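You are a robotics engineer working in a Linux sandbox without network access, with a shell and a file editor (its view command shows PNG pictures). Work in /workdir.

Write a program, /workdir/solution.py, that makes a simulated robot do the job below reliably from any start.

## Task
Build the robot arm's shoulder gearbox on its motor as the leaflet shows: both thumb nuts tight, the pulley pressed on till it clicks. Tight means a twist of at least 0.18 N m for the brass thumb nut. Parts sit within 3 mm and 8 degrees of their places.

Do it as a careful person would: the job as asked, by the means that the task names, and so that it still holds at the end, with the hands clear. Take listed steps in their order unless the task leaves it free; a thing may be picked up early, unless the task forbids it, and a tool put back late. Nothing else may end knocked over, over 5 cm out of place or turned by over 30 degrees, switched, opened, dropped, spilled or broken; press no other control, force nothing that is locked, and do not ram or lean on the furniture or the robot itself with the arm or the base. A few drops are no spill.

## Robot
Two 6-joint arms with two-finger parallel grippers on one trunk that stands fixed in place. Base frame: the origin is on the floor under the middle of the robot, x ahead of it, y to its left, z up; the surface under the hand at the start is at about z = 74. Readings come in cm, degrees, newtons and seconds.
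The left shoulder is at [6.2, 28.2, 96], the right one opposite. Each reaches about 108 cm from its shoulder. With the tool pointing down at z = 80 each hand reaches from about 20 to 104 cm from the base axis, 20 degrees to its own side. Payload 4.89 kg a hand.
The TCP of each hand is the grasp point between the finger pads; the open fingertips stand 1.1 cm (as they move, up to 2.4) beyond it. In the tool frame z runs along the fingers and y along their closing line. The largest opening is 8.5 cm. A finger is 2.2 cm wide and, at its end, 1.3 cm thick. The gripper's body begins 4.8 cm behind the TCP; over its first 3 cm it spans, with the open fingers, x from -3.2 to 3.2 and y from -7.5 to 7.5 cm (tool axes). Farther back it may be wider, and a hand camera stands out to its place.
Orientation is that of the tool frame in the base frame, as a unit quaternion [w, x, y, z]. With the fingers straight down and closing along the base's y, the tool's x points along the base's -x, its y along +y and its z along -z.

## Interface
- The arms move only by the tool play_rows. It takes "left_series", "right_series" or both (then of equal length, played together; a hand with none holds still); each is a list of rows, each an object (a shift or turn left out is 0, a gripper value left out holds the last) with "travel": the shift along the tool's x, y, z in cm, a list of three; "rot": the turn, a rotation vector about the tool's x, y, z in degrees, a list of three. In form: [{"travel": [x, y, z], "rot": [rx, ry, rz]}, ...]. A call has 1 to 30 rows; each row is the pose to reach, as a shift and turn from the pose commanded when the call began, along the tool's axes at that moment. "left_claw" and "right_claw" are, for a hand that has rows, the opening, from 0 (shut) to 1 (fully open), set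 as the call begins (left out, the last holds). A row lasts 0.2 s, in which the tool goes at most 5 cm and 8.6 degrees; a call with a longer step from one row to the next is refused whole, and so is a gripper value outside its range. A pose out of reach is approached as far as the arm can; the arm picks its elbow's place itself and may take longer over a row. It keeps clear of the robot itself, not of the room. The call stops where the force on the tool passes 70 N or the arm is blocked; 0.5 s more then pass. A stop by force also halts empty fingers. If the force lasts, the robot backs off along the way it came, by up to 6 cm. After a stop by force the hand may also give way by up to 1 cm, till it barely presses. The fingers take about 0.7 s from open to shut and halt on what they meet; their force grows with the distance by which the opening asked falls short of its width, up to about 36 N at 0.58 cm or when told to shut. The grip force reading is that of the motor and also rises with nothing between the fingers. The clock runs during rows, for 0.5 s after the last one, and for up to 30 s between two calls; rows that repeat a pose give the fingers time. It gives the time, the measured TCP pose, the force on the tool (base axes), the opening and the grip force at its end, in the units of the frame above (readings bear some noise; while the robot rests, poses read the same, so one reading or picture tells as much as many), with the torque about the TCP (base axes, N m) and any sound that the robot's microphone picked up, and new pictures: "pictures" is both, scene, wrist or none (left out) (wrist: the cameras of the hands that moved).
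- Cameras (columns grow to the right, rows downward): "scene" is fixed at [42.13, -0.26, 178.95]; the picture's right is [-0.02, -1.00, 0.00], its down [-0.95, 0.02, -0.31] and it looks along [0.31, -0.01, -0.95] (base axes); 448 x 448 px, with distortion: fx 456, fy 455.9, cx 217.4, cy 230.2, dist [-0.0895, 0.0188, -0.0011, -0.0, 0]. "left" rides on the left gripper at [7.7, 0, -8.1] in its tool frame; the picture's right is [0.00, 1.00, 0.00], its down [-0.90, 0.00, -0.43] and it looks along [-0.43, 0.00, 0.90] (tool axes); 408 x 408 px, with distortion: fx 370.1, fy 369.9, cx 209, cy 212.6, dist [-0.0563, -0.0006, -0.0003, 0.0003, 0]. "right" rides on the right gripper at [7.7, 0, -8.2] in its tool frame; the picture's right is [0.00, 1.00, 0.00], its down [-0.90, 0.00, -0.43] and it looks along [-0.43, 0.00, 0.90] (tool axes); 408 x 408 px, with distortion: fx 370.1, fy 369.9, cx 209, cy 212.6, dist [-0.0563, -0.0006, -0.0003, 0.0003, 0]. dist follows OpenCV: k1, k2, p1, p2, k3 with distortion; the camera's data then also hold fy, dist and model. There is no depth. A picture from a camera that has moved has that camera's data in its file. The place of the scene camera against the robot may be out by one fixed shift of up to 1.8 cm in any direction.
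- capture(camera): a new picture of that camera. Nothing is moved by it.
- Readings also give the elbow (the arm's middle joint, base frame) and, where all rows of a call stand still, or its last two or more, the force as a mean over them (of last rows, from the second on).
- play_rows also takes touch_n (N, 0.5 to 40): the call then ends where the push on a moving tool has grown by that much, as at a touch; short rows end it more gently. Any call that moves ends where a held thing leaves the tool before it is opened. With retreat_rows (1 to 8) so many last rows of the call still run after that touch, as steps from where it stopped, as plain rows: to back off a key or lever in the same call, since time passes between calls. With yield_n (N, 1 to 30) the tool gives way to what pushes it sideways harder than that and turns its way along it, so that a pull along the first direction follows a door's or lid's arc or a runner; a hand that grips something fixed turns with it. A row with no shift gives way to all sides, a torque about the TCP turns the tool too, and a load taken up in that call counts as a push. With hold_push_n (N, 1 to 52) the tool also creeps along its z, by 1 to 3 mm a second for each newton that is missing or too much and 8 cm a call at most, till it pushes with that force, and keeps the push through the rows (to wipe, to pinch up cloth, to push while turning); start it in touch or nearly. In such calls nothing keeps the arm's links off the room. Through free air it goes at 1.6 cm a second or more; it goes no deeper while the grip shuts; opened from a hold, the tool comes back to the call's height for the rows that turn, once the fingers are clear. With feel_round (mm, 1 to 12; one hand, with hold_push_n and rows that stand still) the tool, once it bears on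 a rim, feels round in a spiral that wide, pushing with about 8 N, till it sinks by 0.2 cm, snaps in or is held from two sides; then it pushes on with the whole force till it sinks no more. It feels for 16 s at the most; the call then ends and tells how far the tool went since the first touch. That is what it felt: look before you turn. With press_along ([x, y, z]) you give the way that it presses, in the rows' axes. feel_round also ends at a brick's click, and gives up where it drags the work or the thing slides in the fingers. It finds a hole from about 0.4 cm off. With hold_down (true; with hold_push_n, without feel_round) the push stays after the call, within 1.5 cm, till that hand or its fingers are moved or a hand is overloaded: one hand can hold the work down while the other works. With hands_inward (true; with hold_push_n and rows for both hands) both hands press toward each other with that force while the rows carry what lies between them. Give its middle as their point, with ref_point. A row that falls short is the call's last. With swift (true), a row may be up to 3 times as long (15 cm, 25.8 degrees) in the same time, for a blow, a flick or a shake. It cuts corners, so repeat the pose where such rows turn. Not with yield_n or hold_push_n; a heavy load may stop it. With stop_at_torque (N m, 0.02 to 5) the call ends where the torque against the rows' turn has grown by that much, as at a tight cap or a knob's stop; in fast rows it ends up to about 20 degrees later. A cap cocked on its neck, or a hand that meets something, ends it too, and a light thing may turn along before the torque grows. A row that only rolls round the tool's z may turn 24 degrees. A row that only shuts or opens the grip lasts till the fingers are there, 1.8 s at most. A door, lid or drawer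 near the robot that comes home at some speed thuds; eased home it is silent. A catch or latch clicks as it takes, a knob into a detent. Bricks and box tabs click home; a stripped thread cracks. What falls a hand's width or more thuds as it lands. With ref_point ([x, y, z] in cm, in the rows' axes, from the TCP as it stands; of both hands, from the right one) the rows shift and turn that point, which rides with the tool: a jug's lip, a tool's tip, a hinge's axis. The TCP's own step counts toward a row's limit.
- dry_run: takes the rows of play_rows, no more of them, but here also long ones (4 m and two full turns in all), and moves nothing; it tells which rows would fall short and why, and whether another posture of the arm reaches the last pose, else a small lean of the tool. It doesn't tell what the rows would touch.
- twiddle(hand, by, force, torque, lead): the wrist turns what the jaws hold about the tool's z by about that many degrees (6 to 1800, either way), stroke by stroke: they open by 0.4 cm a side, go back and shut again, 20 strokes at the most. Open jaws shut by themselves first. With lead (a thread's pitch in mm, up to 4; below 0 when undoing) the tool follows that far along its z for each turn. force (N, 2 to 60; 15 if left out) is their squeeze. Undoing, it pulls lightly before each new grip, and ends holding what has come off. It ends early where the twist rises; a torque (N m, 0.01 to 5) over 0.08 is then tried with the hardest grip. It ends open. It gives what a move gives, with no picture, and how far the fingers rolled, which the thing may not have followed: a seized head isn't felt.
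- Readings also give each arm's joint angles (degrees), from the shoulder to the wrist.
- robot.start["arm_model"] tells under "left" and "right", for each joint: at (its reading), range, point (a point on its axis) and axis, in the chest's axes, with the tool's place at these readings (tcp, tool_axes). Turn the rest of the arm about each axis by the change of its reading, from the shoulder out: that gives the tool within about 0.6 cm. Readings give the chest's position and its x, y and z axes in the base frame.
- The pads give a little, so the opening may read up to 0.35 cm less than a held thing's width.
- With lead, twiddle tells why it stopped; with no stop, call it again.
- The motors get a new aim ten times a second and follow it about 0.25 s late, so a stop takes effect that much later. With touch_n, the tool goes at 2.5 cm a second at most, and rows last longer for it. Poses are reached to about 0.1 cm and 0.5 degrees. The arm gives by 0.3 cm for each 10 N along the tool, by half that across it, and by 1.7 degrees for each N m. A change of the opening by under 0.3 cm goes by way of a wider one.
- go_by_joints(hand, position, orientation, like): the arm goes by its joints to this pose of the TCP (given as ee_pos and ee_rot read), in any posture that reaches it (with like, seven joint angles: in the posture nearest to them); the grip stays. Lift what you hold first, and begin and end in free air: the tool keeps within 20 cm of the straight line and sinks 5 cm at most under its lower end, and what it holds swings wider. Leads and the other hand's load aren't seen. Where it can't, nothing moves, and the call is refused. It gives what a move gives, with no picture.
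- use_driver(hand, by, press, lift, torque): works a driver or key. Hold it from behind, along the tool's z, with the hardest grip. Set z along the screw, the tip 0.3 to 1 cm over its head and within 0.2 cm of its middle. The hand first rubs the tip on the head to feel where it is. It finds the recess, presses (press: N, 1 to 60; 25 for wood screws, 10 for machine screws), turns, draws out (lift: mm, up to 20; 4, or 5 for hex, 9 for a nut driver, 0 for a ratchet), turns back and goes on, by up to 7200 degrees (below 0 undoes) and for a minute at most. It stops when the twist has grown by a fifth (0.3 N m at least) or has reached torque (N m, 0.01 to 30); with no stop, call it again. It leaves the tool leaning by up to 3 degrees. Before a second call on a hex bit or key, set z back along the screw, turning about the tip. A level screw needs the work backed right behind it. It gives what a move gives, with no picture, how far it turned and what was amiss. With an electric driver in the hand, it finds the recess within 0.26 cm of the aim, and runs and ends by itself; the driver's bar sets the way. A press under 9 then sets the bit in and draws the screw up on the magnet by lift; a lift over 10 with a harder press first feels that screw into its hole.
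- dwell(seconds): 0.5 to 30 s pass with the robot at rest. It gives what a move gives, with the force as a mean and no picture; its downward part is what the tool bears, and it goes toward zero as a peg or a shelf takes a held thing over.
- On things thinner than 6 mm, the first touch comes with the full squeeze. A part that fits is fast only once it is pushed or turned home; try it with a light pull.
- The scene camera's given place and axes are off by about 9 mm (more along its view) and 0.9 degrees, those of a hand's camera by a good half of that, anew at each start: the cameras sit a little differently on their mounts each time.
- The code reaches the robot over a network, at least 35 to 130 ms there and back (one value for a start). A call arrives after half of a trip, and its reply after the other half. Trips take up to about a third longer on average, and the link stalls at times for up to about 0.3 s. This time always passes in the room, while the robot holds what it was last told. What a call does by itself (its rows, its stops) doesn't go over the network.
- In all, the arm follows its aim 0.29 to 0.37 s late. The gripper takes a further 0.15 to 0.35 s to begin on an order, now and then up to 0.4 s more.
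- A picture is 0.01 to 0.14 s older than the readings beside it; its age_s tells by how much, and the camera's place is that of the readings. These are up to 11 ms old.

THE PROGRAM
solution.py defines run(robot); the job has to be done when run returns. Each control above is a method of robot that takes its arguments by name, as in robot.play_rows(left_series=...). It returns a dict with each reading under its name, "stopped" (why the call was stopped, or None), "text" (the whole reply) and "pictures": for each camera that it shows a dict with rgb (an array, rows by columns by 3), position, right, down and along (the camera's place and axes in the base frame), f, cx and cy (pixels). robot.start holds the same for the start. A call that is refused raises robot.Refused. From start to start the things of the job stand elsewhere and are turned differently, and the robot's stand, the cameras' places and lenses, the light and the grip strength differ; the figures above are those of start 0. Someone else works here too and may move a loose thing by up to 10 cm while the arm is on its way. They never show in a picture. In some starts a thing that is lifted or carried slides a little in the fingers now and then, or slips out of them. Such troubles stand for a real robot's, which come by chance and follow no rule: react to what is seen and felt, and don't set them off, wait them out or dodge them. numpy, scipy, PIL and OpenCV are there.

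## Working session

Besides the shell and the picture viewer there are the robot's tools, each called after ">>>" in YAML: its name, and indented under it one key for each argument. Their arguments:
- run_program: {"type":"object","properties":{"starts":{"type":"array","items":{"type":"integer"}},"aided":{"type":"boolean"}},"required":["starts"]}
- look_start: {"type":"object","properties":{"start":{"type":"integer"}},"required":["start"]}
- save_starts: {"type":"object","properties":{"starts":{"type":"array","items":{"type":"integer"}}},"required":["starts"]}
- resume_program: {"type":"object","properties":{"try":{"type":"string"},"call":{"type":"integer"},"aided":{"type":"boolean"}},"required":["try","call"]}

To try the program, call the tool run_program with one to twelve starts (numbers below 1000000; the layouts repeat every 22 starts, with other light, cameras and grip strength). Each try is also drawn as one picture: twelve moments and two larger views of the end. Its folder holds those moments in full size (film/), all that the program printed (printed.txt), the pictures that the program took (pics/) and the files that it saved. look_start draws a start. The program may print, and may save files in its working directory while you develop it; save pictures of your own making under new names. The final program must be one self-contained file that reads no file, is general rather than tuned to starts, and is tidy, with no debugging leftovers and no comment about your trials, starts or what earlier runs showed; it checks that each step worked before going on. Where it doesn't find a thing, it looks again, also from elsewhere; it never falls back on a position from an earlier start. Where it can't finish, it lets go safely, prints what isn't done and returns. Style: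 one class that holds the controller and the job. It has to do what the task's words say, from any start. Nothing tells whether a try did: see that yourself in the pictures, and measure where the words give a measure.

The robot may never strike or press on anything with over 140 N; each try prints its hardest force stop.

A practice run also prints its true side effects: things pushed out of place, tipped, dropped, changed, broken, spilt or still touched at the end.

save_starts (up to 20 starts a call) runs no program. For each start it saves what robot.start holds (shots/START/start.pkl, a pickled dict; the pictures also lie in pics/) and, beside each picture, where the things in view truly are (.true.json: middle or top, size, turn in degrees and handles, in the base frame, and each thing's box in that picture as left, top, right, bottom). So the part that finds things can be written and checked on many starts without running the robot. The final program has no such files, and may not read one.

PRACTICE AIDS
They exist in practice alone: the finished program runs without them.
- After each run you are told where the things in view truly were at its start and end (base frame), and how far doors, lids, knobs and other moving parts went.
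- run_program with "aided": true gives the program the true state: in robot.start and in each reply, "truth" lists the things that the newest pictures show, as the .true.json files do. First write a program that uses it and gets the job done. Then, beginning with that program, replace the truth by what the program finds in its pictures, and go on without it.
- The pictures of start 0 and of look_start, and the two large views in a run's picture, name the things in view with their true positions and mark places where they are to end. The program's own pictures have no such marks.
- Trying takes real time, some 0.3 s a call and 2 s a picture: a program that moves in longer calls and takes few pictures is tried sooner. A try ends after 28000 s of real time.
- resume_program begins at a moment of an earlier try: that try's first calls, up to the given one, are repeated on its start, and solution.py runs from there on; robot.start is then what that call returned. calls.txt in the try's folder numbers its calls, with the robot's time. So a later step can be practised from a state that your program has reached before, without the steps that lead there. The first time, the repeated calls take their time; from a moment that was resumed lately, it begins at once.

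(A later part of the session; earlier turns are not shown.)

>>> run_program:
  starts: [312,313,314,315,316,317,318,319,320,321,331,353]

```text
start 312: the program ran to its end; ended at 1387 s after 604 calls; force stops 0; side effects: none; picture: runs/047_start312/film.png
truly, at the start (base frame, cm): steel bearing middle [70.0, 16.2, 74.6], turned -122.0 degrees; steel bearing middle [85.5, 6.7, 74.6], turned 28.0 degrees; orange lobed disc middle [77.6, 18.6, 74.6], turned -101.0 degrees; steel ring pin middle [65.8, -20.4, 75.7], turned 52.0 degrees; steel ring pin middle [68.5, -13.0, 75.7], turned 90.0 degrees; steel ring pin middle [92.7, -9.3, 75.7], turned 119.0 degrees; steel ring pin middle [64.8, -12.0, 75.7], turned -123.0 degrees; steel ring pin middle [65.1, -8.2, 75.7], turned -79.0 degrees; steel ring pin middle [82.3, -28.1, 75.7], turned -129.0 degrees; steel ring pin middle [64.8, -30.0, 75.7], turned -115.0 degrees; teal output rotor middle [77.4, 27.0, 76.8], turned 156.0 degrees; white gearbox cover middle [67.8, 2.5, 74.8], turned 70.0 degrees; brass thumb nut middle [90.6, -38.3, 74.7], turned 118.0 degrees; brass thumb nut middle [91.1, 1.6, 74.7], turned -179.0 degrees; white timing pulley middle [92.8, -27.9, 74.9], turned 43.0 degrees; shoulder motor middle [81.0, -5.0, 79.3], turned -90.0 degrees
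truly, at the end (base frame, cm): steel bearing middle [81.0, -5.0, 84.4], turned 90.0 degrees; steel ring pin middle [77.9, -4.3, 81.1], turned -113.0 degrees; teal output rotor middle [81.0, -5.0, 83.5], turned 152.0 degrees; white gearbox cover middle [80.9, -5.0, 83.7], turned 90.0 degrees; brass thumb nut middle [81.0, -10.8, 84.1], turned 104.0 degrees; brass thumb nut middle [81.0, 0.8, 84.1], turned -111.0 degrees; white timing pulley middle [81.0, -5.0, 86.1], turned 30.0 degrees
Trouble: the fingers missed the bearing.
The gearbox is built: both nuts are tight and the pulley has clicked.

start 313: the program ran to its end; ended at 1414 s after 623 calls; force stops 0; side effects: none; picture: runs/047_start313/film.png
truly, at the start (base frame, cm): steel bearing middle [79.0, -11.5, 74.6], turned -4.0 degrees; steel bearing middle [91.3, -11.0, 74.6], turned -155.0 degrees; orange lobed disc middle [70.7, 31.0, 74.6], turned 28.0 degrees; steel ring pin middle [87.5, -19.9, 75.7], turned 91.0 degrees; steel ring pin middle [71.9, 5.5, 75.7], turned -161.0 degrees; steel ring pin middle [65.3, -4.4, 75.7], turned -68.0 degrees; steel ring pin middle [66.8, -33.2, 75.7], turned -104.0 degrees; steel ring pin middle [68.1, 1.0, 75.7], turned 151.0 degrees; steel ring pin middle [72.8, -4.2, 75.7], turned -139.0 degrees; steel ring pin middle [95.5, -5.1, 75.7], turned 125.0 degrees; teal output rotor middle [79.7, 15.7, 76.8], turned -18.0 degrees; white gearbox cover middle [91.3, 19.2, 74.8], turned -120.0 degrees; brass thumb nut middle [89.4, -28.3, 74.7], turned -157.0 degrees; brass thumb nut middle [70.0, 13.1, 74.7], turned 102.0 degrees; white timing pulley middle [61.8, -11.2, 74.9], turned -20.0 degrees; shoulder motor middle [81.0,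 0.0, 79.3], turned -90.0 degrees
truly, at the end (base frame, cm): steel bearing middle [81.0, 0.0, 84.4], turned -15.0 degrees; teal output rotor middle [81.0, 0.0, 83.5], turned -30.0 degrees; white gearbox cover middle [81.0, 0.0, 83.7], turned -90.0 degrees; brass thumb nut middle [81.0, 5.8, 84.1], turned -134.0 degrees; brass thumb nut middle [81.0, -5.8, 84.1], turned 50.0 degrees; white timing pulley middle [81.0, 0.0, 86.1], turned -30.0 degrees
Trouble: the fingers missed the cover.
The gearbox is built: both nuts are tight and the pulley has clicked.

start 314: the program ran to its end; ended at 1252 s after 540 calls; force stops 0; side effects: none; picture: runs/047_start314/film.png
truly, at the start (base frame, cm): steel bearing middle [74.6, 22.4, 74.6], turned -160.0 degrees; steel bearing middle [72.5, 27.9, 74.6], turned 43.0 degrees; orange lobed disc middle [65.5, 1.3, 74.6], turned 148.0 degrees; steel ring pin middle [68.7, -11.6, 75.7], turned -76.0 degrees; steel ring pin middle [91.7, -31.6, 75.7], turned -41.0 degrees; steel ring pin middle [80.8, 13.8, 75.7], turned -126.0 degrees; steel ring pin middle [70.8, -6.6, 75.7], turned 16.0 degrees; steel ring pin middle [87.6, -35.0, 75.7], turned -129.0 degrees; steel ring pin middle [87.3, -11.0, 75.7], turned -164.0 degrees; steel ring pin middle [77.5, -37.5, 75.7], turned 166.0 degrees; teal output rotor middle [92.2, -3.3, 76.8], turned 167.0 degrees; white gearbox cover middle [89.9, 24.9, 74.8], turned -105.0 degrees; brass thumb nut middle [85.9, -27.8, 74.7], turned -69.0 degrees; brass thumb nut middle [91.7, -13.1, 74.7], turned 180.0 degrees; white timing pulley middle [81.7, -14.5, 74.9], turned -83.0 degrees; shoulder motor middle [81.0, 0.0, 79.3], turned -90.0 degrees
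truly, at the end (base frame, cm): steel bearing middle [81.0, 0.0, 84.4], turned -170.0 degrees; steel ring pin middle [77.9, 0.7, 81.1], turned -98.0 degrees; teal output rotor middle [81.0, 0.0, 83.5], turned 152.0 degrees; white gearbox cover middle [81.0, 0.0, 83.7], turned -90.0 degrees; brass thumb nut middle [81.0, 5.8, 84.1], turned -50.0 degrees; brass thumb nut middle [81.0, -5.8, 84.1], turned 147.0 degrees; white timing pulley middle [81.0, 0.0, 86.1], turned -90.0 degrees
The gearbox is built: both nuts are tight and the pulley has clicked.

start 315: the program ran to its end; ended at 1009 s after 567 calls; force stops 0; side effects: none; picture: runs/047_start315/film.png
truly, at the start (base frame, cm): steel bearing middle [72.4, 19.6, 74.6], turned 160.0 degrees; steel bearing middle [74.2, 29.6, 74.6], turned -142.0 degrees; orange lobed disc middle [81.5, 39.0, 74.6], turned -14.0 degrees; steel ring pin middle [86.5, -10.8, 75.7], turned -62.0 degrees; steel ring pin middle [72.3, -17.3, 75.7], turned -48.0 degrees; steel ring pin middle [78.5, 22.2, 75.7], turned 13.0 degrees; steel ring pin middle [68.9, -10.3, 75.7], turned -156.0 degrees; steel ring pin middle [85.4, -3.9, 75.7], turned 77.0 degrees; steel ring pin middle [86.6, 25.0, 75.7], turned 21.0 degrees; steel ring pin middle [82.2, 25.8, 75.7], turned -175.0 degrees; teal output rotor middle [70.9, 9.3, 76.8], turned -93.0 degrees; white gearbox cover middle [106.7, 37.1, 74.8], turned -9.0 degrees; brass thumb nut middle [72.6, 2.0, 74.7], turned 82.0 degrees; brass thumb nut middle [99.7, 5.4, 74.7], turned 114.0 degrees; white timing pulley middle [100.2, -7.8, 74.9], turned 168.0 degrees; shoulder motor middle [86.0, 10.0, 79.3], turned -90.0 degrees
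truly, at the end (base frame, cm): steel bearing middle [72.4, 19.6, 74.6], turned 160.0 degrees; steel ring pin middle [82.9, 10.7, 81.1], turned 174.0 degrees; teal output rotor middle [85.9, 10.0, 83.5], turned -88.0 degrees; white gearbox cover middle [86.0, 9.9, 83.7], turned -90.0 degrees; brass thumb nut middle [72.6, 2.0, 74.7], turned 82.0 degrees; brass thumb nut middle [99.7, 5.4, 74.7], turned 114.0 degrees; white timing pulley middle [100.2, -7.8, 74.9], turned 168.0 degrees
Trouble: the rotor slipped out of the fingers.
Trouble: the cover slipped out of the fingers.
Trouble: the fingers missed the cover.
The gearbox is not finished, because the seat of the nut is out of reach. Not fitted: 1 x bearing, 2 x nut, 1 x pulley.

start 316: the program ran to its end; ended at 1315 s after 540 calls; force stops 0; side effects: none; picture: runs/047_start316/film.png
truly, at the start (base frame, cm): steel bearing middle [90.6, -12.0, 74.6], turned 166.0 degrees; steel bearing middle [70.2, 4.5, 74.6], turned -11.0 degrees; orange lobed disc middle [83.6, -20.5, 74.6], turned 67.0 degrees; steel ring pin middle [80.2, -39.0, 75.7], turned -66.0 degrees; steel ring pin middle [72.7, -11.8, 75.7], turned -125.0 degrees; steel ring pin middle [67.8, -10.5, 75.7], turned -163.0 degrees; steel ring pin middle [71.6, -1.4, 75.7], turned -153.0 degrees; steel ring pin middle [89.5, -6.0, 75.7], turned 124.0 degrees; steel ring pin middle [63.9, -26.1, 75.7], turned 107.0 degrees; steel ring pin middle [64.4, -30.5, 75.7], turned -56.0 degrees; teal output rotor middle [71.6, 28.7, 76.8], turned -89.0 degrees; white gearbox cover middle [79.5, 14.4, 74.8], turned -151.0 degrees; brass thumb nut middle [71.1, -42.4, 74.7], turned 119.0 degrees; brass thumb nut middle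 [65.8, -21.1, 74.7], turned 179.0 degrees; white timing pulley middle [90.3, -30.8, 74.9], turned 118.0 degrees; shoulder motor middle [81.0, -5.0, 79.3], turned -90.0 degrees
truly, at the end (base frame, cm): steel bearing middle [80.9, -5.0, 84.4], turned -28.0 degrees; steel ring pin middle [78.5, -7.0, 81.1], turned 64.0 degrees; teal output rotor middle [81.0, -5.0, 83.5], turned -89.0 degrees; white gearbox cover middle [80.9, -5.0, 83.7], turned -90.0 degrees; brass thumb nut middle [81.0, -10.8, 84.1], turned 108.0 degrees; brass thumb nut middle [81.0, 0.8, 84.1], turned -174.0 degrees; white timing pulley middle [81.0, -5.0, 86.1], turned 150.0 degrees
The gearbox is built: both nuts are tight and the pulley has clicked.

start 317: the program ran to its end; ended at 1557 s after 737 calls; force stops 0; side effects: none; picture: runs/047_start317/film.png
truly, at the start (base frame, cm): steel bearing middle [73.8, 34.3, 74.6], turned 73.0 degrees; steel bearing middle [69.2, 26.3, 74.6], turned 97.0 degrees; orange lobed disc middle [91.6, 29.2, 74.6], turned 171.0 degrees; steel ring pin middle [67.0, -1.5, 75.7], turned 62.0 degrees; steel ring pin middle [81.5, -16.9, 75.7], turned 121.0 degrees; steel ring pin middle [87.1, -1.7, 75.7], turned 99.0 degrees; steel ring pin middle [76.6, 2.1, 74.8], turned -94.0 degrees; steel ring pin middle [76.7, 11.9, 75.7], turned 24.0 degrees; steel ring pin middle [73.4, 2.1, 75.7], turned 130.0 degrees; steel ring pin middle [87.4, -11.1, 75.7], turned 95.0 degrees; teal output rotor middle [71.2, 16.5, 76.8], turned 41.0 degrees; white gearbox cover middle [86.7, 44.2, 74.8], turned 49.0 degrees; brass thumb nut middle [98.4, 20.7, 74.7], turned -155.0 degrees; brass thumb nut middle [98.5, 9.4, 74.7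], turned -62.0 degrees; white timing pulley middle [72.1, -7.1, 74.9], turned -168.0 degrees; shoulder motor middle [86.0, 15.0, 79.3], turned -90.0 degrees
truly, at the end (base frame, cm): steel ring pin middle [82.9, 15.7, 81.1], turned 160.0 degrees; white gearbox cover middle [86.1, 15.1, 83.7], turned 90.0 degrees; brass thumb nut middle [86.0, 9.2, 84.1], turned -159.0 degrees; brass thumb nut middle [86.0, 20.8, 84.1], turned -130.0 degrees; white timing pulley middle [86.0, 15.0, 86.1], turned -150.0 degrees
Trouble: the fingers missed the cover.
The gearbox is built: both nuts are tight and the pulley has clicked.

start 318: the program ran to its end; ended at 1448 s after 642 calls; force stops 0; side effects: none; picture: runs/047_start318/film.png
truly, at the start (base frame, cm): steel bearing middle [77.3, -1.7, 74.6], turned -5.0 degrees; steel bearing middle [73.9, 23.8, 74.6], turned 93.0 degrees; orange lobed disc middle [72.7, 15.1, 74.6], turned 48.0 degrees; steel ring pin middle [87.5, -10.1, 75.7], turned 28.0 degrees; steel ring pin middle [69.6, -4.0, 75.7], turned 22.0 degrees; steel ring pin middle [99.7, -16.4, 75.7], turned -94.0 degrees; steel ring pin middle [73.5, 6.0, 75.7], turned 112.0 degrees; steel ring pin middle [73.9, -6.7, 75.7], turned -106.0 degrees; steel ring pin middle [75.7, -26.7, 75.7], turned 160.0 degrees; steel ring pin middle [71.9, -0.2, 75.7], turned 68.0 degrees; teal output rotor middle [83.3, 26.9, 76.8], turned 45.0 degrees; white gearbox cover middle [93.5, 38.5, 74.8], turned 168.0 degrees; brass thumb nut middle [96.6, 12.0, 74.7], turned 169.0 degrees; brass thumb nut middle [69.9, -15.3, 74.7], turned 154.0 degrees; white timing pulley middle [90.4, -29.7, 74.9], turned -62.0 degrees
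truly, at the end (base frame, cm): steel ring pin middle [82.9, 5.7, 81.1], turned 92.0 degrees; white gearbox cover middle [86.0, 4.9, 83.7], turned 90.0 degrees; brass thumb nut middle [86.0, 10.8, 84.1], turned 163.0 degrees; brass thumb nut middle [86.0, -0.8, 84.1], turned 124.0 degrees; white timing pulley middle [86.0, 5.0, 86.1], turned -30.0 degrees
Trouble: the fingers missed the bearing.
The gearbox is built: both nuts are tight and the pulley has clicked.

start 319: the program ran to its end; ended at 1366 s after 638 calls; force stops 0; side effects: none; picture: runs/047_start319/film.png
truly, at the start (base frame, cm): steel bearing middle [69.1, -1.3, 74.6], turned 132.0 degrees; steel bearing middle [92.7, 35.6, 74.6], turned -33.0 degrees; orange lobed disc middle [68.0, 25.0, 74.6], turned -165.0 degrees; steel ring pin middle [99.6, -10.0, 75.7], turned 142.0 degrees; steel ring pin middle [69.7, 17.4, 75.7], turned -87.0 degrees; steel ring pin middle [69.7, 6.7, 75.7], turned 8.0 degrees; steel ring pin middle [79.6, -3.4, 75.7], turned 145.0 degrees; steel ring pin middle [95.4, 14.7, 75.7], turned -19.0 degrees; steel ring pin middle [72.0, 13.5, 75.7], turned -101.0 degrees; steel ring pin middle [80.3, -14.1, 75.7], turned 81.0 degrees; teal output rotor middle [69.4, 38.2, 76.8], turned -39.0 degrees; white gearbox cover middle [81.5, 31.9, 74.8], turned 173.0 degrees; brass thumb nut middle [65.2, 3.2, 74.7], turned -90.0 degrees; brass thumb nut middle [88.8, -9.6, 74.7], turned 118.0 degrees; white timing pulley middle [92.3, 1.8, 74.9], turned 133.0 degrees; shoulder motor middle [81.0, 10.0, 79.3], turned -90.0 degrees
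truly, at the end (base frame, cm): steel ring pin middle [78.5, 8.0, 81.1], turned 117.0 degrees; white gearbox cover middle [80.9, 10.0, 83.7], turned 90.0 degrees; brass thumb nut middle [81.0, 4.2, 84.1], turned -123.0 degrees; brass thumb nut middle [81.0, 15.8, 84.1], turned 165.0 degrees; white timing pulley middle [81.0, 10.0, 86.1], turned -150.0 degrees
Trouble: the pin slipped out of the fingers.
The gearbox is built: both nuts are tight and the pulley has clicked.

start 320: the program ran to its end; ended at 2170 s after 1019 calls; force stops 0; side effects: none; picture: runs/047_start320/film.png
truly, at the start (base frame, cm): steel bearing middle [67.1, 19.9, 74.6], turned 163.0 degrees; steel bearing middle [71.9, 20.0, 74.6], turned -148.0 degrees; orange lobed disc middle [77.1, 47.8, 74.6], turned 39.0 degrees; steel ring pin middle [97.4, 3.6, 75.7], turned 96.0 degrees; steel ring pin middle [92.5, 5.6, 75.7], turned 17.0 degrees; steel ring pin middle [72.2, 11.5, 75.7], turned 56.0 degrees; steel ring pin middle [88.3, -3.2, 75.7], turned 167.0 degrees; steel ring pin middle [65.3, -0.3, 75.7], turned 152.0 degrees; steel ring pin middle [68.2, 24.4, 75.7], turned 123.0 degrees; steel ring pin middle [75.4, -16.5, 74.6], turned -169.0 degrees; teal output rotor middle [73.4, 33.2, 76.8], turned -8.0 degrees; white gearbox cover middle [87.8, 41.4, 74.8], turned -103.0 degrees; brass thumb nut middle [66.8, -13.6, 74.7], turned -8.0 degrees; brass thumb nut middle [82.5, -17.5, 74.7], turned 87.0 degrees; white timing pulley middle [92.4, 19.2, 74.9], turned 18.0 degrees; shoulder motor middle [81.0, 15.0, 79.3], turned -90.0 degrees
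truly, at the end (base frame, cm): steel bearing middle [71.9, 20.0, 74.6], turned -148.0 degrees; orange lobed disc middle [80.8, 14.7, 81.0], turned -32.0 degrees; steel ring pin middle [77.6, 15.7, 81.1], turned 146.0 degrees; steel ring pin middle [83.2, 12.9, 81.1], turned 10.0 degrees; steel ring pin middle [82.1, 17.8, 81.1], turned -15.0 degrees; steel ring pin middle [83.8, 15.6, 81.1], turned 114.0 degrees; steel ring pin middle [79.3, 17.9, 81.1], turned -161.0 degrees; steel ring pin middle [80.6, 11.8, 81.1], turned 32.0 degrees; steel ring pin middle [78.2, 13.0, 81.1], turned -176.0 degrees; teal output rotor middle [81.6, 14.4, 84.0], turned -32.0 degrees; white gearbox cover middle [81.0, 36.0, 74.8], turned -104.0 degrees; brass thumb nut middle [66.8, -13.6, 74.7], turned -8.0 degrees; brass thumb nut middle [82.5, -17.5, 74.7], turned 87.0 degrees; white timing pulley middle [92.4, 19.2, 74.9], turned 18.0 degrees
Trouble: the pin slipped out of the fingers.
Trouble: the pin slipped out of the fingers.
Trouble: the cover did not go into its seat.
Trouble: the cover did not go into its seat.
Trouble: the cover did not go into its seat.
Trouble: the cover did not go into its seat.
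Trouble: the cover did not go into its seat.
Trouble: the cover did not go into its seat.
Trouble: the cover did not go into its seat.
Trouble: the cover did not go into its seat.
Trouble: the cover did not go into its seat.
Trouble: the cover did not go into its seat.
The gearbox is not finished, because the cover did not go into its seat. Not fitted: 1 x bearing, 1 x cover, 2 x nut, 1 x pulley.

start 321: the program ran to its end; ended at 3821 s after 1555 calls; force stops 0; side effects: none; picture: runs/047_start321/film.png
truly, at the start (base frame, cm): steel bearing middle [92.6, -10.2, 74.6], turned 105.0 degrees; steel bearing middle [66.7, 18.3, 74.6], turned -109.0 degrees; orange lobed disc middle [64.2, -9.1, 74.6], turned -86.0 degrees; steel ring pin middle [69.1, -32.9, 75.7], turned -176.0 degrees; steel ring pin middle [88.3, -31.9, 75.7], turned -89.0 degrees; steel ring pin middle [93.7, -16.5, 75.7], turned 121.0 degrees; steel ring pin middle [83.8, -16.4, 75.7], turned 97.0 degrees; steel ring pin middle [69.3, -18.2, 75.7], turned 139.0 degrees; steel ring pin middle [65.1, -3.9, 75.7], turned 63.0 degrees; steel ring pin middle [85.0, -33.4, 75.7], turned 63.0 degrees; teal output rotor middle [66.7, 24.6, 76.8], turned -117.0 degrees; white gearbox cover middle [82.8, 15.7, 74.8], turned 166.0 degrees; brass thumb nut middle [63.7, 7.0, 74.7], turned 150.0 degrees; brass thumb nut middle [92.6, -4.3, 74.7], turned 167.0 degrees; white timing pulley middle [86.2, -22.2, 74.9], turned 81.0 degrees; shoulder motor middle [81.0, 0.0, 79.3], turned -90.0 degrees
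truly, at the end (base frame, cm): steel bearing middle [81.0, 0.0, 84.4], turned 107.0 degrees; teal output rotor middle [81.0, 0.0, 83.5], turned -151.0 degrees; white gearbox cover middle [81.0, -0.1, 83.7], turned 90.0 degrees; brass thumb nut middle [81.0, -5.8, 84.1], turned 108.0 degrees; brass thumb nut middle [81.0, 5.8, 84.1], turned 127.0 degrees; white timing pulley middle [81.0, 0.0, 86.1], turned 90.0 degrees
Trouble: the fingers missed the bearing.
Trouble: the bearing is not seen in its seat.
Trouble: no bearing is to be found.
Trouble: no bearing is to be found.
Trouble: the bearing can't be got at.
Trouble: the pulley did not click.
Trouble: the pulley did not click.
The gearbox is built: both nuts are tight and the pulley has clicked.

start 331: the program ran to its end; ended at 1496 s after 671 calls; force stops 0; side effects: none; picture: runs/047_start331/film.png
truly, at the start (base frame, cm): steel bearing middle [90.7, 24.0, 74.6], turned -66.0 degrees; steel bearing middle [66.4, -6.9, 74.6], turned -164.0 degrees; orange lobed disc middle [95.0, 13.7, 74.6], turned -56.0 degrees; steel ring pin middle [93.0, -15.7, 75.7], turned -38.0 degrees; steel ring pin middle [89.8, -20.8, 75.7], turned 92.0 degrees; steel ring pin middle [78.4, -34.3, 75.7], turned 5.0 degrees; steel ring pin middle [81.2, -12.1, 75.7], turned 175.0 degrees; steel ring pin middle [98.0, 0.1, 75.7], turned -87.0 degrees; steel ring pin middle [85.6, -13.7, 75.7], turned -79.0 degrees; steel ring pin middle [74.1, -31.5, 74.6], turned -2.0 degrees; teal output rotor middle [64.4, 8.5, 76.8], turned 11.0 degrees; white gearbox cover middle [86.3, 35.8, 74.8], turned -6.0 degrees; brass thumb nut middle [69.4, 1.1, 74.7], turned -44.0 degrees; brass thumb nut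 middle [98.1, -25.8, 74.7], turned -136.0 degrees; white timing pulley middle [93.5, -9.8, 74.9], turned 111.0 degrees; shoulder motor middle [81.0, 0.0, 79.3], turned -90.0 degrees
truly, at the end (base frame, cm): steel bearing middle [81.0, 0.0, 84.4], turned -89.0 degrees; steel ring pin middle [77.9, 0.7, 81.1], turned -76.0 degrees; teal output rotor middle [81.0, 0.0, 83.5], turned 31.0 degrees; white gearbox cover middle [81.0, -0.1, 83.7], turned -90.0 degrees; brass thumb nut middle [81.0, -5.8, 84.1], turned -88.0 degrees; brass thumb nut middle [81.0, 5.8, 84.1], turned -131.0 degrees; white timing pulley middle [81.0, 0.0, 86.1], turned 91.0 degrees
Trouble: the fingers missed the bearing.
The gearbox is built: both nuts are tight and the pulley has clicked.

start 353: the program ran to its end; ended at 1525 s after 672 calls; force stops 0; side effects: none; picture: runs/047_start353/film.png
truly, at the start (base frame, cm): steel bearing middle [90.7, 24.0, 74.6], turned -66.0 degrees; steel bearing middle [66.4, -6.9, 74.6], turned -164.0 degrees; orange lobed disc middle [95.0, 13.7, 74.6], turned -56.0 degrees; steel ring pin middle [93.0, -15.7, 75.7], turned -38.0 degrees; steel ring pin middle [89.8, -20.8, 75.7], turned 92.0 degrees; steel ring pin middle [78.4, -34.3, 75.7], turned 5.0 degrees; steel ring pin middle [81.2, -12.1, 75.7], turned 175.0 degrees; steel ring pin middle [98.0, 0.1, 75.7], turned -87.0 degrees; steel ring pin middle [85.6, -13.7, 75.7], turned -79.0 degrees; steel ring pin middle [74.1, -31.5, 74.6], turned -2.0 degrees; teal output rotor middle [64.4, 8.5, 76.8], turned 11.0 degrees; white gearbox cover middle [86.3, 35.8, 74.8], turned -6.0 degrees; brass thumb nut middle [69.4, 1.1, 74.7], turned -44.0 degrees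; brass thumb nut middle [98.1, -25.8, 74.7], turned -136.0 degrees; white timing pulley middle [93.5, -9.8, 74.9], turned 111.0 degrees; shoulder motor middle [81.0, 0.0, 79.3], turned -90.0 degrees
truly, at the end (base frame, cm): steel bearing middle [80.9, 0.0, 84.4], turned -91.0 degrees; steel ring pin middle [77.8, 0.7, 81.1], turned -75.0 degrees; teal output rotor middle [80.9, 0.0, 83.5], turned 29.0 degrees; white gearbox cover middle [81.0, 0.0, 83.7], turned -91.0 degrees; brass thumb nut middle [80.9, -5.8, 84.1], turned -74.0 degrees; brass thumb nut middle [81.0, 5.8, 84.1], turned -125.0 degrees; white timing pulley middle [80.9, 0.0, 86.1], turned 89.0 degrees
Trouble: the fingers missed the cover.
The gearbox is built: both nuts are tight and the pulley has clicked.
```

```bash
cd /workdir/dev; cp good4/solution.py ../solution.py; echo == 315; awk '/FITTED pin 9/{f=1} f' ../runs/047_start315/out.txt | cut -c1-330
```

```text
== 315
FITTED pin 9 638.1
inspect 382 disc [85.99  9.7  80.37] [-0.    0.02  0.  ] 1.45 0.81 0.73
locate 386 rotor [70.84  9.3  73.97] [ 0.13 -0.01  0.  ] 0.0 0.88 0.85
pick 386 645.6 rotor [70.97  9.29 73.97] left 0 [-20.   0.   0.] 6.12
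in hand 393 rotor [70.97  9.28 73.97] [-0.31  0.1   0.  ] 0.0 0.5 0.44
gripped 394 1.2 [0.02 0.   4.97] 35.8
   #395 t=661.0 play_rows l {} pos=[70.69, 9.39, 102.05] F=[-0.3, 0.3, 0.6] w=0.0 | heard: thud stopped in row 13 (left hand): the held thing left the tool; the commanded pose is now the measured one
Trouble: the rotor slipped out of the fingers.
inspect 400 rotor [85.99 10.   80.82] [-0.89  0.1   0.  ] 0.0 0.0 0.17
inspect 402 rotor [85.99 10.   80.82] [-0.72 -0.15  0.  ] 0.0 0.0 0.21
inspect 404 rotor [85.99 10.   80.82] [-0.72  0.25  0.  ] 0.0 0.0 0.21
survey 425 set() 6 []
stock 425 set() [('bearing', [72.3, 19.7]), ('cover', [106.7, 37.1]), ('pulley', [100.2, -7.8]), ('nut', [72.5, 2.0]), ('rotor', [70.5, 9.3]), ('nut', [99.5, 5.4])]
locate 430 rotor [70.54  9.3  73.97] [ 0.13 -0.09  0.  ] 0.0 0.88 0.88
pick 430 734.7 rotor [70.67  9.21 73.97] left 0 [-20.   0.   0.] 6.12
in hand 437 rotor [70.64  9.12 73.97] [-0.28  0.11  0.  ] -0.0 0.49 0.42
gripped 438 1.16 [-0.08  0.    5.13] 35.9
drive pins 443 11.5 1.27
in hand 447 rotor [86.03 10.03 84.69] [-0.29  0.07  0.  ] -0.0 0.48 0.38
lowered 455 rotor [-0.04 -0.02 -0.08] [-0.9 -0.5  5.7] [-9.63  0.22 -0.13]
release 455 rotor [85.95  9.98 80.74]
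inspect 460 rotor [85.99 10.   80.82] [-0.06 -0.02  0.  ] -0.0 0.88 0.65
FITTED rotor 10 786.2
locate 464 cover [106.69  37.05  73.97] [-0.08  0.01  0.  ] 171.23 1.0 0.97
pick 464 792.1 cover [106.62  37.06  73.97] left 3 [ -0. -30.   0.] 3.69
gripped 473 3.37 [ 1.16 -0.    3.27] 36.4
put_aside 473 cover [106.66  37.11  76.03]
   #477 t=814.1 play_rows l {'touch_n': 3.0} pos=[94.49, 29.99, 77.39] F=[0.1, -0.2, 1.0] w=3.37 | stopped in row 3 (left hand): TOUCH
release 477 cover [95.13 29.93 73.98]
put down 479 [('cover', [95.1, 29.9, 0.0], 0.0)]
locate 483 cover [95.13 29.93 73.97] [0.03 0.01 0.  ] 165.02 1.0 0.99
pick 483 822.1 cover [95.15 29.93 73.97] left 0 [-0.  0.  0.] 4.44
in hand 490 cover [95.16 29.93 73.97] [ 0.01 -0.03  0.  ] 164.93 0.82 0.46
gripped 491 3.28 [-0.02  0.    3.15] 36.1
   #492 t=840.2 play_rows l {} pos=[86.0, 10.17, 91.48] F=[-0.1, 0.7, 0.3] w=0.0 | stopped in row 19 (left hand): the held thing left the tool; the commanded pose is now the measured one
Trouble: the cover slipped out of the fingers.
inspect 497 cover [85.99 10.   82.77] [ 0.27 -0.1   0.  ] 90.88 0.39 0.29
inspect 499 cover [85.99 10.   82.77] [ 0.48 -0.46  0.  ] 122.38 0.32 0.3
inspect 501 cover [85.99 10.   82.77] [ 0.42 -0.07  0.  ] 91.14 0.39 0.25
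survey 522 {'cover'} 4 []
search_all 532 {'cover'} [('cover', [86.0, 10.0, 10.9], 0.65), ('cover', [86.0, 9.6, 11.9], 0.64)]
search 542 4 [('cover', [86.0, 9.7, 11.9], 0.66), ('cover', [86.0, 10.1, 11.0], 0.65), ('cover', [86.0, 9.9, 11.9], 0.67)]
examine 542 [('cover', [86.0, 10.0, 10.9], 0.65)] -> [('cover', [86.0, 9.9, 12.4], 0.67)] 93.0
stock 542 set() [('bearing', [72.3, 19.7]), ('pulley', [100.2, -7.8]), ('nut', [72.5, 2.0]), ('nut', [99.5, 5.4]), ('cover', [86.0, 9.9])]
search 552 4 [('cover', [86.0, 9.6, 12.0], 0.69), ('cover', [86.0, 10.0, 11.1], 0.67), ('cover', [71.0, 20.5, 12.4], 0.55)]
examine 552 [('cover', [86.0, 9.9, 12.4], 0.67)] -> [('cover', [86.0, 9.6, 12.4], 0.69)] 93.12
pick 552 980.5 cover [85.99  9.63 86.32] left 0 [-10.   0.   0.] 9.0
Trouble: the fingers missed the cover.
inspect 563 cover [85.99 10.   82.77] [-0.09 -0.06  0.  ] 90.21 0.77 0.71
FITTED cover 11 1001.0
The gearbox is not finished, because the seat of the nut is out of reach. Not fitted: 1 x bearing, 2 x nut, 1 x pulley.
DONE 1009.2 567
```

```bash
cd /workdir/dev; echo == 320; awk '/FITTED pin 9/{f=1} f' ../runs/047_start320/out.txt | cut -c1-300 | head -60
```

```text
== 320
FITTED pin 9 1051.1
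inspect 625 disc [80.99 14.71 80.38] [0.03 0.05 0.  ] -0.06 0.68 0.71
locate 629 rotor [73.34 33.22 73.98] [ 0.02 -0.01  0.  ] 0.0 0.88 0.9
pick 629 1058.8 rotor [73.37 33.22 73.98] left 0 [-0.  0.  0.] 6.12
in hand 636 rotor [73.37 33.23 73.98] [-0.26  0.03  0.  ] -0.0 0.45 0.44
gripped 637 1.22 [ 0.   -0.    4.93] 45.0
drive pins 642 23.25 1.17
in hand 646 rotor [81.   15.   84.62] [-0.24  0.13  0.  ] -0.0 0.45 0.4
lowered 654 rotor [ 0.04 -0.03 -0.05] [-0.3 -2.5  5.4] [-23.65  -0.54  -0.35]
release 654 rotor [81.03 14.97 80.78]
inspect 659 rotor [80.99 15.01 80.83] [-0.   -0.04  0.  ] -0.0 0.88 0.79
FITTED rotor 10 1113.3
locate 663 cover [87.74 41.41 73.98] [0.06 0.03 0.  ] 77.28 0.98 0.99
pick 663 1118.9 cover [87.81 41.43 73.98] left 0 [10.  0.  0.] 4.44
in hand 670 cover [87.81 41.4  73.98] [0.02 0.05 0.  ] 77.13 0.69 0.6
gripped 671 3.37 [-0.02  0.    3.08] 44.6
in hand 673 cover [80.9  15.09 88.3 ] [0.   0.06 0.  ] 92.86 0.75 0.55
   #681 t=1149.3 play_rows l {'touch_n': 8.0} pos=[81.01, 14.97, 87.74] F=[-0.8, -0.1, 0.5] w=3.3 | stopped in row 3 (left hand): TOUCH
   #682 t=1155.1 play_rows l {'hold_push_n': 12.0, 'feel_round': 2.0} pos=[81.32, 15.26, 86.87] F=[-1.4, -0.7, 1.6] w=3.3 | the left tool went since the first touch: [0.3, 0.3, -0.86] stopped in row 3 (left hand): it sank and bears again, or is held from two sides; the commanded pose is now the meas
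   #684 t=1157.9 play_rows l {'touch_n': 8.0} pos=[81.2, 15.08, 87.39] F=[5.4, 2.1, -0.8] w=3.3 | stopped in row 3 (left hand): TOUCH
   #685 t=1168.5 play_rows l {'hold_push_n': 12.0, 'feel_round': 3.0} pos=[82.05, 15.2, 86.25] F=[0.0, 0.4, 1.7] w=3.27 | the left tool went since the first touch: [0.83, 0.13, -1.12] stopped in row 3 (left hand): it sank and bears again, or is held from two sides; the commanded pose is now the meas
   #687 t=1171.5 play_rows l {'touch_n': 8.0} pos=[81.52, 15.11, 86.58] F=[9.4, -0.9, -4.1] w=3.27 | stopped in row 3 (left hand): TOUCH
   #688 t=1189.0 play_rows l {'hold_push_n': 12.0, 'feel_round': 4.0} pos=[81.74, 15.07, 86.29] F=[-3.8, 1.8, 5.4] w=3.32 | the left tool went since the first touch: [0.17, -0.03, -0.29]
Trouble: the cover did not go into its seat.
put_aside 690 cover [80.97 14.91 85.5 ]
   #694 t=1201.8 play_rows l {'touch_n': 3.0} pos=[81.06, 36.03, 77.27] F=[-1.1, 0.5, -0.6] w=3.28 | stopped in row 3 (left hand): TOUCH
release 694 cover [81.08 36.03 74.19]
put down 696 [('cover', [81.1, 36.0, 0.0], 0.0)]
locate 700 cover [81.08 36.03 73.98] [0.05 0.   0.  ] 82.92 0.99 1.0
pick 700 1210.1 cover [81.12 36.03 73.98] left 0 [10.  0.  0.] 4.44
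in hand 707 cover [81.11 36.05 73.98] [0.01 0.05 0.  ] 82.79 0.76 0.6
gripped 708 3.35 [-0.04 -0.    3.1 ] 44.8
in hand 710 cover [80.96 15.05 88.28] [-0.01  0.05  0.  ] 89.7 0.75 0.41
   #714 t=1234.7 play_rows l {'touch_n': 8.0} pos=[81.01, 14.93, 89.82] F=[0.4, -1.2, 0.7] w=3.35 | stopped in row 3 (left hand): TOUCH
   #715 t=1252.1 play_rows l {'hold_push_n': 12.0, 'feel_round': 2.0} pos=[80.93, 15.1, 89.8] F=[-1.2, -0.5, 7.4] w=3.35 | the left tool went since the first touch: [-0.07, 0.19, 0.0]
   #718 t=1256.1 play_rows l {'touch_n': 8.0} pos=[81.01, 14.95, 89.81] F=[-0.3, -0.8, 0.7] w=3.35 | stopped in row 3 (left hand): TOUCH
   #719 t=1273.4 play_rows l {'hold_push_n': 12.0, 'feel_round': 3.0} pos=[81.25, 14.97, 89.83] F=[-2.4, 1.0, 9.0] w=3.35 | the left tool went since the first touch: [0.24, 0.05, 0.01]
   #722 t=1277.6 play_rows l {'touch_n': 8.0} pos=[80.97, 14.98, 89.82] F=[-0.4, 0.1, 0.5] w=3.35 | stopped in row 3 (left hand): TOUCH
   #723 t=1294.9 play_rows l {'hold_push_n': 12.0, 'feel_round': 4.0} pos=[81.01, 14.93, 89.86] F=[-2.3, 1.7, 6.9] w=3.35 | the left tool went since the first touch: [0.03, -0.09, 0.03]
Trouble: the cover did not go into its seat.
put_aside 725 cover [80.94 15.03 88.98]
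   #729 t=1307.4 play_rows l {'touch_n': 3.0} pos=[80.94, 36.06, 77.54] F=[-0.1, 0.3, 0.2] w=3.29 | stopped in row 3 (left hand): TOUCH
release 729 cover [80.97 36.06 74.44]
put down 731 [('cover', [81.0, 36.1, 0.0], 0.0)]
locate 735 cover [80.97 36.06 73.98] [-0.    0.01  0.  ] 76.67 0.99 0.99
pick 735 1315.5 cover [80.96 36.06 73.98] left 0 [10.  0.  0.] 4.44
in hand 742 cover [80.96 36.08 73.98] [0.01 0.04 0.  ] 76.45 0.67 0.6
gripped 743 3.37 [-0.05 -0.    3.15] 44.7
in hand 745 cover [80.84 14.99 88.31] [-0.    0.05  0.  ] 89.32 0.67 0.59
   #749 t=1340.8 play_rows l {'touch_n': 8.0} pos=[80.95, 14.99, 89.87] F=[1.3, -0.2, 0.8] w=3.37 | stopped in row 3 (left hand): TOUCH
   #750 t=1358.1 play_rows l {'hold_push_n': 12.0, 'feel_round': 2.0} pos=[80.97, 14.85, 89.83] F=[-1.1, 1.5, 7.2] w=3.37 | the left tool went since the first touch: [0.02, -0.12, -0.02]
   #753 t=1362.2 play_rows l {'touch_n': 8.0} pos=[80.99, 14.98, 89.86] F=[0.2, 0.6, 1.0] w=3.37 | stopped in row 3 (left hand): TOUCH
   #754 t=1379.5 play_rows l {'hold_push_n': 12.0, 'feel_round': 3.0} pos=[81.16, 14.85, 89.87] F=[-1.0, 1.1, 9.8] w=3.37 | the left tool went since the first touch: [0.14, -0.11, 0.04]
   #757 t=1383.7 play_rows l {'touch_n': 8.0} pos=[80.97, 15.01, 89.85] F=[-0.3, 0.7, 0.9] w=3.37 | stopped in row 3 (left hand): TOUCH
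   #758 t=1401.0 play_rows l {'hold_push_n': 12.0, 'feel_round': 4.0} pos=[80.95, 15.04, 89.85] F=[-1.9, 1.2, 8.2] w=3.37 | the left tool went since the first touch: [0.02, -0.04, 0.01]
Trouble: the cover did not go into its seat.
put_aside 760 cover [80.94 15.06 88.96]
   #764 t=1414.2 play_rows l {'touch_n': 3.0} pos=[80.95, 36.03, 77.16] F=[0.2, 0.7, 1.4] w=3.37 | stopped in row 3 (left hand): TOUCH
release 764 cover [80.99 36.04 74.01]
put down 766 [('cover', [81.0, 36.0, 0.0], 0.0)]
```

```bash
cd /workdir/dev; echo == 321; awk '/FITTED nut 13/{f=1} f' ../runs/047_start321/out.txt | cut -c1-250 | grep -v "^search [0-9]" | head -150
```

```text
== 321
FITTED nut 13 1270.9
locate 515 bearing [ 92.53 -10.2   73.98] [0.06 0.01 0.  ] -0.0 0.95 1.0
pick 515 1276.5 bearing [ 92.59 -10.19  73.98] right 1 [ 10. -10.   0.] 2.93
Trouble: the fingers missed the bearing.
inspect 528 bearing [80.98  0.01 83.73] [-0.6   0.08  0.  ] -0.0 0.0 0.47
inspect 530 bearing [80.98  0.01 83.73] [-0.03 -0.08  0.  ] -0.0 0.0 0.17
inspect 532 bearing [80.98  0.01 83.73] [-0.1  0.3  0. ] -0.0 0.0 0.31
survey 552 set() 2 []
stock 552 set() [('bearing', [94.6, -19.9]), ('pulley', [86.2, -22.2])]
locate 556 bearing [ 94.63 -19.95  73.98] [ 0.09 -0.06  0.  ] 0.0 0.99 1.0
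pick 556 1367.0 bearing [ 94.73 -20.    73.98] right 0 [10.  0.  0.] 4.05
in hand 563 bearing [ 94.72 -19.97  73.98] [ 0.03 -0.01  0.  ] 0.0 0.77 0.67
gripped 564 1.97 [ 0.05 -0.    2.89] 24.1
in hand 566 bearing [81.19  0.1  88.33] [0.05 0.   0.  ] -0.0 0.73 0.67
lowered 575 bearing [ 0.   -0.01  0.16] [-1.9 -1.3 11.1] [19.7   0.13  0.6 ]
release 575 bearing [80.99 -0.   84.06]
inspect 580 bearing [80.98  0.01 83.73] [0.3  0.06 0.  ] 0.0 0.67 0.72
inspect 582 bearing [80.98  0.01 83.73] [0.1  0.25 0.  ] -0.0 0.73 0.83
inspect 584 bearing [80.98  0.01 83.73] [ 0.3  -0.21  0.  ] 0.0 0.73 0.78
Trouble: the bearing is not seen in its seat.
inspect 588 bearing [80.98  0.01 83.73] [ 0.3  -0.21  0.  ] 0.0 0.73 0.75
inspect 590 bearing [80.98  0.01 83.73] [0.07 0.26 0.  ] -0.0 0.71 0.75
inspect 592 bearing [80.98  0.01 83.73] [ 0.27 -0.21  0.  ] 0.0 0.74 0.75
survey 612 {'bearing'} 1 []
search_all 620 {'bearing'} [('bearing', [81.0, -0.1, 10.4], 0.57)]
examine 630 [('bearing', [81.0, -0.1, 10.4], 0.57)] -> None None
survey 650 {'bearing'} 1 [('lying pin', [109.6, -47.1, 0.0], 0.6)]
search_all 659 {'bearing'} [('bearing', [81.0, 0.0, 10.2], 0.45), ('lying bearing', [77.8, -18.3, -1.2], 0.27)]
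examine 675 [('lying bearing', [77.8, -18.3, -1.2], 0.27)] -> None None
examine 686 [('bearing', [81.0, 0.0, 10.2], 0.45)] -> None None
survey 705 {'bearing'} 1 [('lying pin', [110.7, -42.1, 0.0], 0.61)]
search_all 714 {'bearing'} [('bearing', [81.0, -0.1, 10.4], 0.43)]
examine 724 [('bearing', [81.0, -0.1, 10.4], 0.43)] -> [('bearing', [80.9, -0.1, 10.4], 0.57)] 0.0
stock 724 set() [('pulley', [86.2, -22.2]), ('bearing', [80.9, -0.1])]
examine 733 [('bearing', [80.9, -0.1, 10.4], 0.57)] -> None None
survey 753 {'bearing'} 1 []
search_all 761 {'bearing'} [('bearing', [81.0, 0.0, 10.4], 0.41)]
examine 771 [('bearing', [81.0, 0.0, 10.4], 0.41)] -> None None
survey 791 {'bearing'} 1 [('lying pin', [109.8, -46.8, 0.0], 0.63)]
search_all 801 {'bearing'} [('bearing', [81.0, 0.0, 10.4], 0.43), ('lying bearing', [77.8, -17.7, -1.2], 0.29)]
examine 817 [('lying bearing', [77.8, -17.7, -1.2], 0.29)] -> None None
examine 828 [('bearing', [81.0, 0.0, 10.4], 0.43)] -> [('bearing', [81.0, -0.1, 10.4], 0.59)] 0.0
stock 828 set() [('pulley', [86.2, -22.2]), ('bearing', [81.0, -0.1])]
examine 838 [('bearing', [81.0, -0.1, 10.4], 0.59)] -> None None
survey 858 {'bearing'} 1 []
search_all 866 {'bearing'} [('bearing', [81.0, -0.1, 10.4], 0.57)]
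examine 876 [('bearing', [81.0, -0.1, 10.4], 0.57)] -> [('bearing', [81.0, -0.1, 10.4], 0.58)] 0.0
stock 876 set() [('pulley', [86.2, -22.2]), ('bearing', [81.0, -0.1])]
examine 885 [('bearing', [81.0, -0.1, 10.4], 0.58)] -> None None
survey 905 {'bearing'} 1 []
search_all 913 {'bearing'} [('bearing', [81.0, -0.1, 10.4], 0.55)]
examine 923 [('bearing', [81.0, -0.1, 10.4], 0.55)] -> None None
survey 943 {'bearing'} 1 [('lying pin', [109.6, -47.1, 0.0], 0.62)]
search_all 951 {'bearing'} [('bearing', [81.0, -0.1, 10.4], 0.58)]
examine 961 [('bearing', [81.0, -0.1, 10.4], 0.58)] -> [('bearing', [81.0, -0.1, 10.4], 0.59)] 0.0
stock 961 set() [('pulley', [86.2, -22.2]), ('bearing', [81.0, -0.1])]
examine 970 [('bearing', [81.0, -0.1, 10.4], 0.59)] -> None None
survey 990 {'bearing'} 1 []
search_all 998 {'bearing'} [('bearing', [81.0, -0.1, 10.4], 0.42)]
examine 1008 [('bearing', [81.0, -0.1, 10.4], 0.42)] -> [('bearing', [80.9, -0.1, 10.4], 0.57)] 0.0
stock 1008 set() [('pulley', [86.2, -22.2]), ('bearing', [80.9, -0.1])]
examine 1017 [('bearing', [80.9, -0.1, 10.4], 0.57)] -> None None
survey 1037 {'bearing'} 1 []
search_all 1045 {'bearing'} [('bearing', [81.0, -0.1, 10.4], 0.44)]
examine 1055 [('bearing', [81.0, -0.1, 10.4], 0.44)] -> None None
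survey 1075 {'bearing'} 1 [('lying pin', [109.9, -46.5, 0.0], 0.6)]
search_all 1083 {'bearing'} [('bearing', [81.0, 0.0, 10.4], 0.56)]
examine 1093 [('bearing', [81.0, 0.0, 10.4], 0.56)] -> None None
survey 1112 {'bearing'} 1 []
search_all 1121 {'bearing'} [('bearing', [81.0, -0.1, 10.4], 0.41), ('lying bearing', [77.1, -14.7, 0.0], 0.2)]
examine 1137 [('lying bearing', [77.1, -14.7, 0.0], 0.2)] -> None None
examine 1147 [('bearing', [81.0, -0.1, 10.4], 0.41)] -> None None
stock 1147 {'bearing'} [('pulley', [86.2, -22.2])]
Trouble: no bearing is to be found.
inspect 1151 bearing [80.98  0.01 83.73] [-0.29  0.13  0.  ] -0.0 0.76 0.78
inspect 1153 bearing [80.98  0.01 83.73] [0.11 0.24 0.  ] -0.0 0.71 0.75
inspect 1155 bearing [80.98  0.01 83.73] [ 0.3  -0.22  0.  ] 0.0 0.74 0.69
survey 1175 {'bearing'} 1 []
search_all 1183 {'bearing'} [('bearing', [81.0, -0.1, 10.4], 0.6)]
examine 1193 [('bearing', [81.0, -0.1, 10.4], 0.6)] -> [('bearing', [81.0, 0.0, 10.4], 0.75)] 0.0
stock 1193 set() [('pulley', [86.2, -22.2]), ('bearing', [81.0, 0.0])]
examine 1203 [('bearing', [81.0, 0.0, 10.4], 0.75)] -> None None
survey 1222 {'bearing'} 1 []
search_all 1232 {'bearing'} [('bearing', [81.0, -0.1, 10.4], 0.42)]
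examine 1242 [('bearing', [81.0, -0.1, 10.4], 0.42)] -> [('bearing', [81.0, -0.1, 10.4], 0.55)] 0.0
stock 1242 set() [('pulley', [86.2, -22.2]), ('bearing', [81.0, -0.1])]
examine 1251 [('bearing', [81.0, -0.1, 10.4], 0.55)] -> None None
survey 1271 {'bearing'} 1 []
search_all 1279 {'bearing'} [('bearing', [81.0, 0.0, 10.4], 0.4)]
examine 1289 [('bearing', [81.0, 0.0, 10.4], 0.4)] -> None None
survey 1309 {'bearing'} 1 [('lying pin', [109.6, -47.4, 0.0], 0.6)]
search_all 1319 {'bearing'} [('bearing', [81.0, -0.1, 10.4], 0.43), ('lying bearing', [77.8, -17.6, -1.2], 0.29)]
examine 1335 [('lying bearing', [77.8, -17.6, -1.2], 0.29)] -> None None
examine 1345 [('bearing', [81.0, -0.1, 10.4], 0.43)] -> None None
survey 1364 {'bearing'} 1 [('lying pin', [110.8, -42.0, 0.0], 0.68)]
search_all 1372 {'bearing'} [('bearing', [81.0, 0.0, 10.4], 0.42), ('lying bearing', [76.9, -14.9, -0.1], 0.22)]
examine 1388 [('lying bearing', [76.9, -14.9, -0.1], 0.22)] -> None None
examine 1399 [('bearing', [81.0, 0.0, 10.4], 0.42)] -> None None
stock 1399 {'bearing'} [('pulley', [86.2, -22.2])]
Trouble: no bearing is to be found.
inspect 1403 bearing [80.98  0.01 83.73] [-0.16  0.27  0.  ] -0.0 0.62 0.78
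inspect 1405 bearing [80.98  0.01 83.73] [0.32 0.12 0.  ] -0.0 0.66 0.78
inspect 1407 bearing [80.98  0.01 83.73] [ 0.1  -0.43  0.  ] 0.0 0.66 0.69
survey 1427 {'bearing'} 1 []
search_all 1437 {'bearing'} [('bearing', [81.0, -0.1, 10.4], 0.57)]
examine 1447 [('bearing', [81.0, -0.1, 10.4], 0.57)] -> [('bearing', [80.9, -0.1, 10.4], 0.51)] 0.0
stock 1447 set() [('pulley', [86.2, -22.2]), ('bearing', [80.9, -0.1])]
examine 1456 [('bearing', [80.9, -0.1, 10.4], 0.51)] -> [('bearing', [81.0, -0.1, 10.4], 0.58)] 0.0
drag 1456 [('bearing', [81.0, -0.1, 10.4], 0.58)]
Trouble: the bearing can't be got at.
inspect 1460 bearing [80.98  0.01 83.73] [-0.28  0.11  0.  ] -0.0 0.76 0.83
inspect 1462 bearing [80.98  0.01 83.73] [0.06 0.22 0.  ] -0.0 0.7 0.75
FITTED bearing 14 3660.1
locate 1466 pulley [ 86.23 -22.2   73.98] [-0.   -0.03  0.  ] 20.99 0.99 0.94
locate2 1466 pulley [ 86.23 -22.23  73.98] [-0. -0.  0.] 20.99 1.0 0.94
pick 1466 3667.7 pulley [ 86.23 -22.23  73.98] right 0 [0. 0. 0.] 4.16
in hand 1473 pulley [ 86.23 -22.22  73.98] [ 0.05 -0.01  0.  ] 21.08 0.63 0.61
gripped 1474 4.17 [-0.07 -0.    2.8 ] 23.5
in hand 1476 pulley [80.91  0.12 88.34] [ 0.07 -0.    0.  ] 30.2 0.4 0.51
   #1483 t=3697.5 play_rows r {'touch_n': 8.0} pos=[80.94, -0.03, 88.45] F=[0.6, 0.5, 1.6] w=4.17 | stopped in row 3 (right hand): TOUCH
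lowered 1483 pulley [ 0.05 -0.02  0.49] [0.6 0.5 1.6] [ 9.64 -0.46 -0.04]
   #1484 t=3699.4 play_rows r {'hold_push_n': 12.0} pos=[80.96, -0.01, 88.45] F=[-2.4, -2.0, 11.3] w=4.17 | 
   #1485 t=3701.3 play_rows r {'hold_push_n': 18.0} pos=[80.97, -0.0, 88.32] F=[-3.0, -2.5, 17.9] w=4.17 | 
   #1486 t=3703.2 play_rows r {'hold_push_n': 24.0} pos=[81.04, -0.02, 87.64] F=[-3.3, -1.2, 18.9] w=4.17 | 
Trouble: the pulley did not click.
put_aside 1487 pulley [80.99  0.08 85.73]
   #1493 t=3716.8 play_rows r {'touch_n': 3.0} pos=[67.44, -0.04, 76.25] F=[-1.2, 0.1, -0.5] w=4.17 | stopped in row 3 (right hand): TOUCH
release 1493 pulley [67.51 -0.   73.45]
put down 1495 [('pulley', [67.5, -0.0, 0.0], 0.0)]
locate 1499 pulley [67.51 -0.   73.98] [-0.03  0.    0.  ] 45.04 0.99 0.97
locate2 1499 pulley [67.48 -0.   73.98] [-0. -0.  0.] 45.04 0.99 0.97
pick 1499 3725.2 pulley [67.48 -0.   73.98] right 0 [20.  0.  0.] 3.65
in hand 1506 pulley [67.48 -0.01 73.98] [0.03 0.   0.  ] 45.0 0.64 0.59
gripped 1507 4.16 [0.02 0.   2.71] 23.3
in hand 1509 pulley [80.89  0.04 88.3 ] [ 0.05 -0.01  0.  ] 30.4 0.45 0.4
   #1515 t=3751.5 play_rows r {'touch_n': 8.0} pos=[81.08, 0.08, 88.45] F=[0.4, -0.5, 1.0] w=4.16 | stopped in row 3 (right hand): TOUCH
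lowered 1515 pulley [0.06 0.06 0.58] [ 0.4 -0.5  1. ] [ 5.39  0.35 -0.21]
   #1516 t=3753.4 play_rows r {'hold_push_n': 12.0} pos=[81.09, 0.1, 88.44] F=[-2.2, -2.3, 13.2] w=4.16 | 
   #1517 t=3755.3 play_rows r {'hold_push_n': 18.0} pos=[81.12, 0.08, 88.16] F=[-4.2, -1.7, 15.2] w=4.22 | 
   #1518 t=3757.2 play_rows r {'hold_push_n': 24.0} pos=[81.2, 0.05, 87.27] F=[-1.8, -4.1, 16.6] w=4.18 | 
Trouble: the pulley did not click.
put_aside 1519 pulley [81.   -0.01 85.61]
   #1524 t=3769.9 play_rows r {'touch_n': 3.0} pos=[67.53, 0.08, 76.25] F=[-0.9, -0.3, -0.3] w=4.18 | stopped in row 3 (right hand): TOUCH
release 1524 pulley [67.48  0.06 73.54]
put down 1526 [('pulley', [67.5, 0.1, 0.0], 0.0)]
locate 1530 pulley [67.48  0.06 73.98] [-0.1  -0.09  0.  ] 41.25 0.99 0.94
locate2 1530 pulley [67.37 -0.04 73.98] [-0.  0.  0.] 41.25 0.99 0.94
pick 1530 3779.2 pulley [67.37 -0.04 73.98] right 0 [20.  0.  0.] 3.75
in hand 1537 pulley [67.37 -0.02 73.97] [ 0.03 -0.    0.  ] 41.23 0.62 0.58
gripped 1538 4.17 [ 0.05 -0.    2.69] 23.6
```

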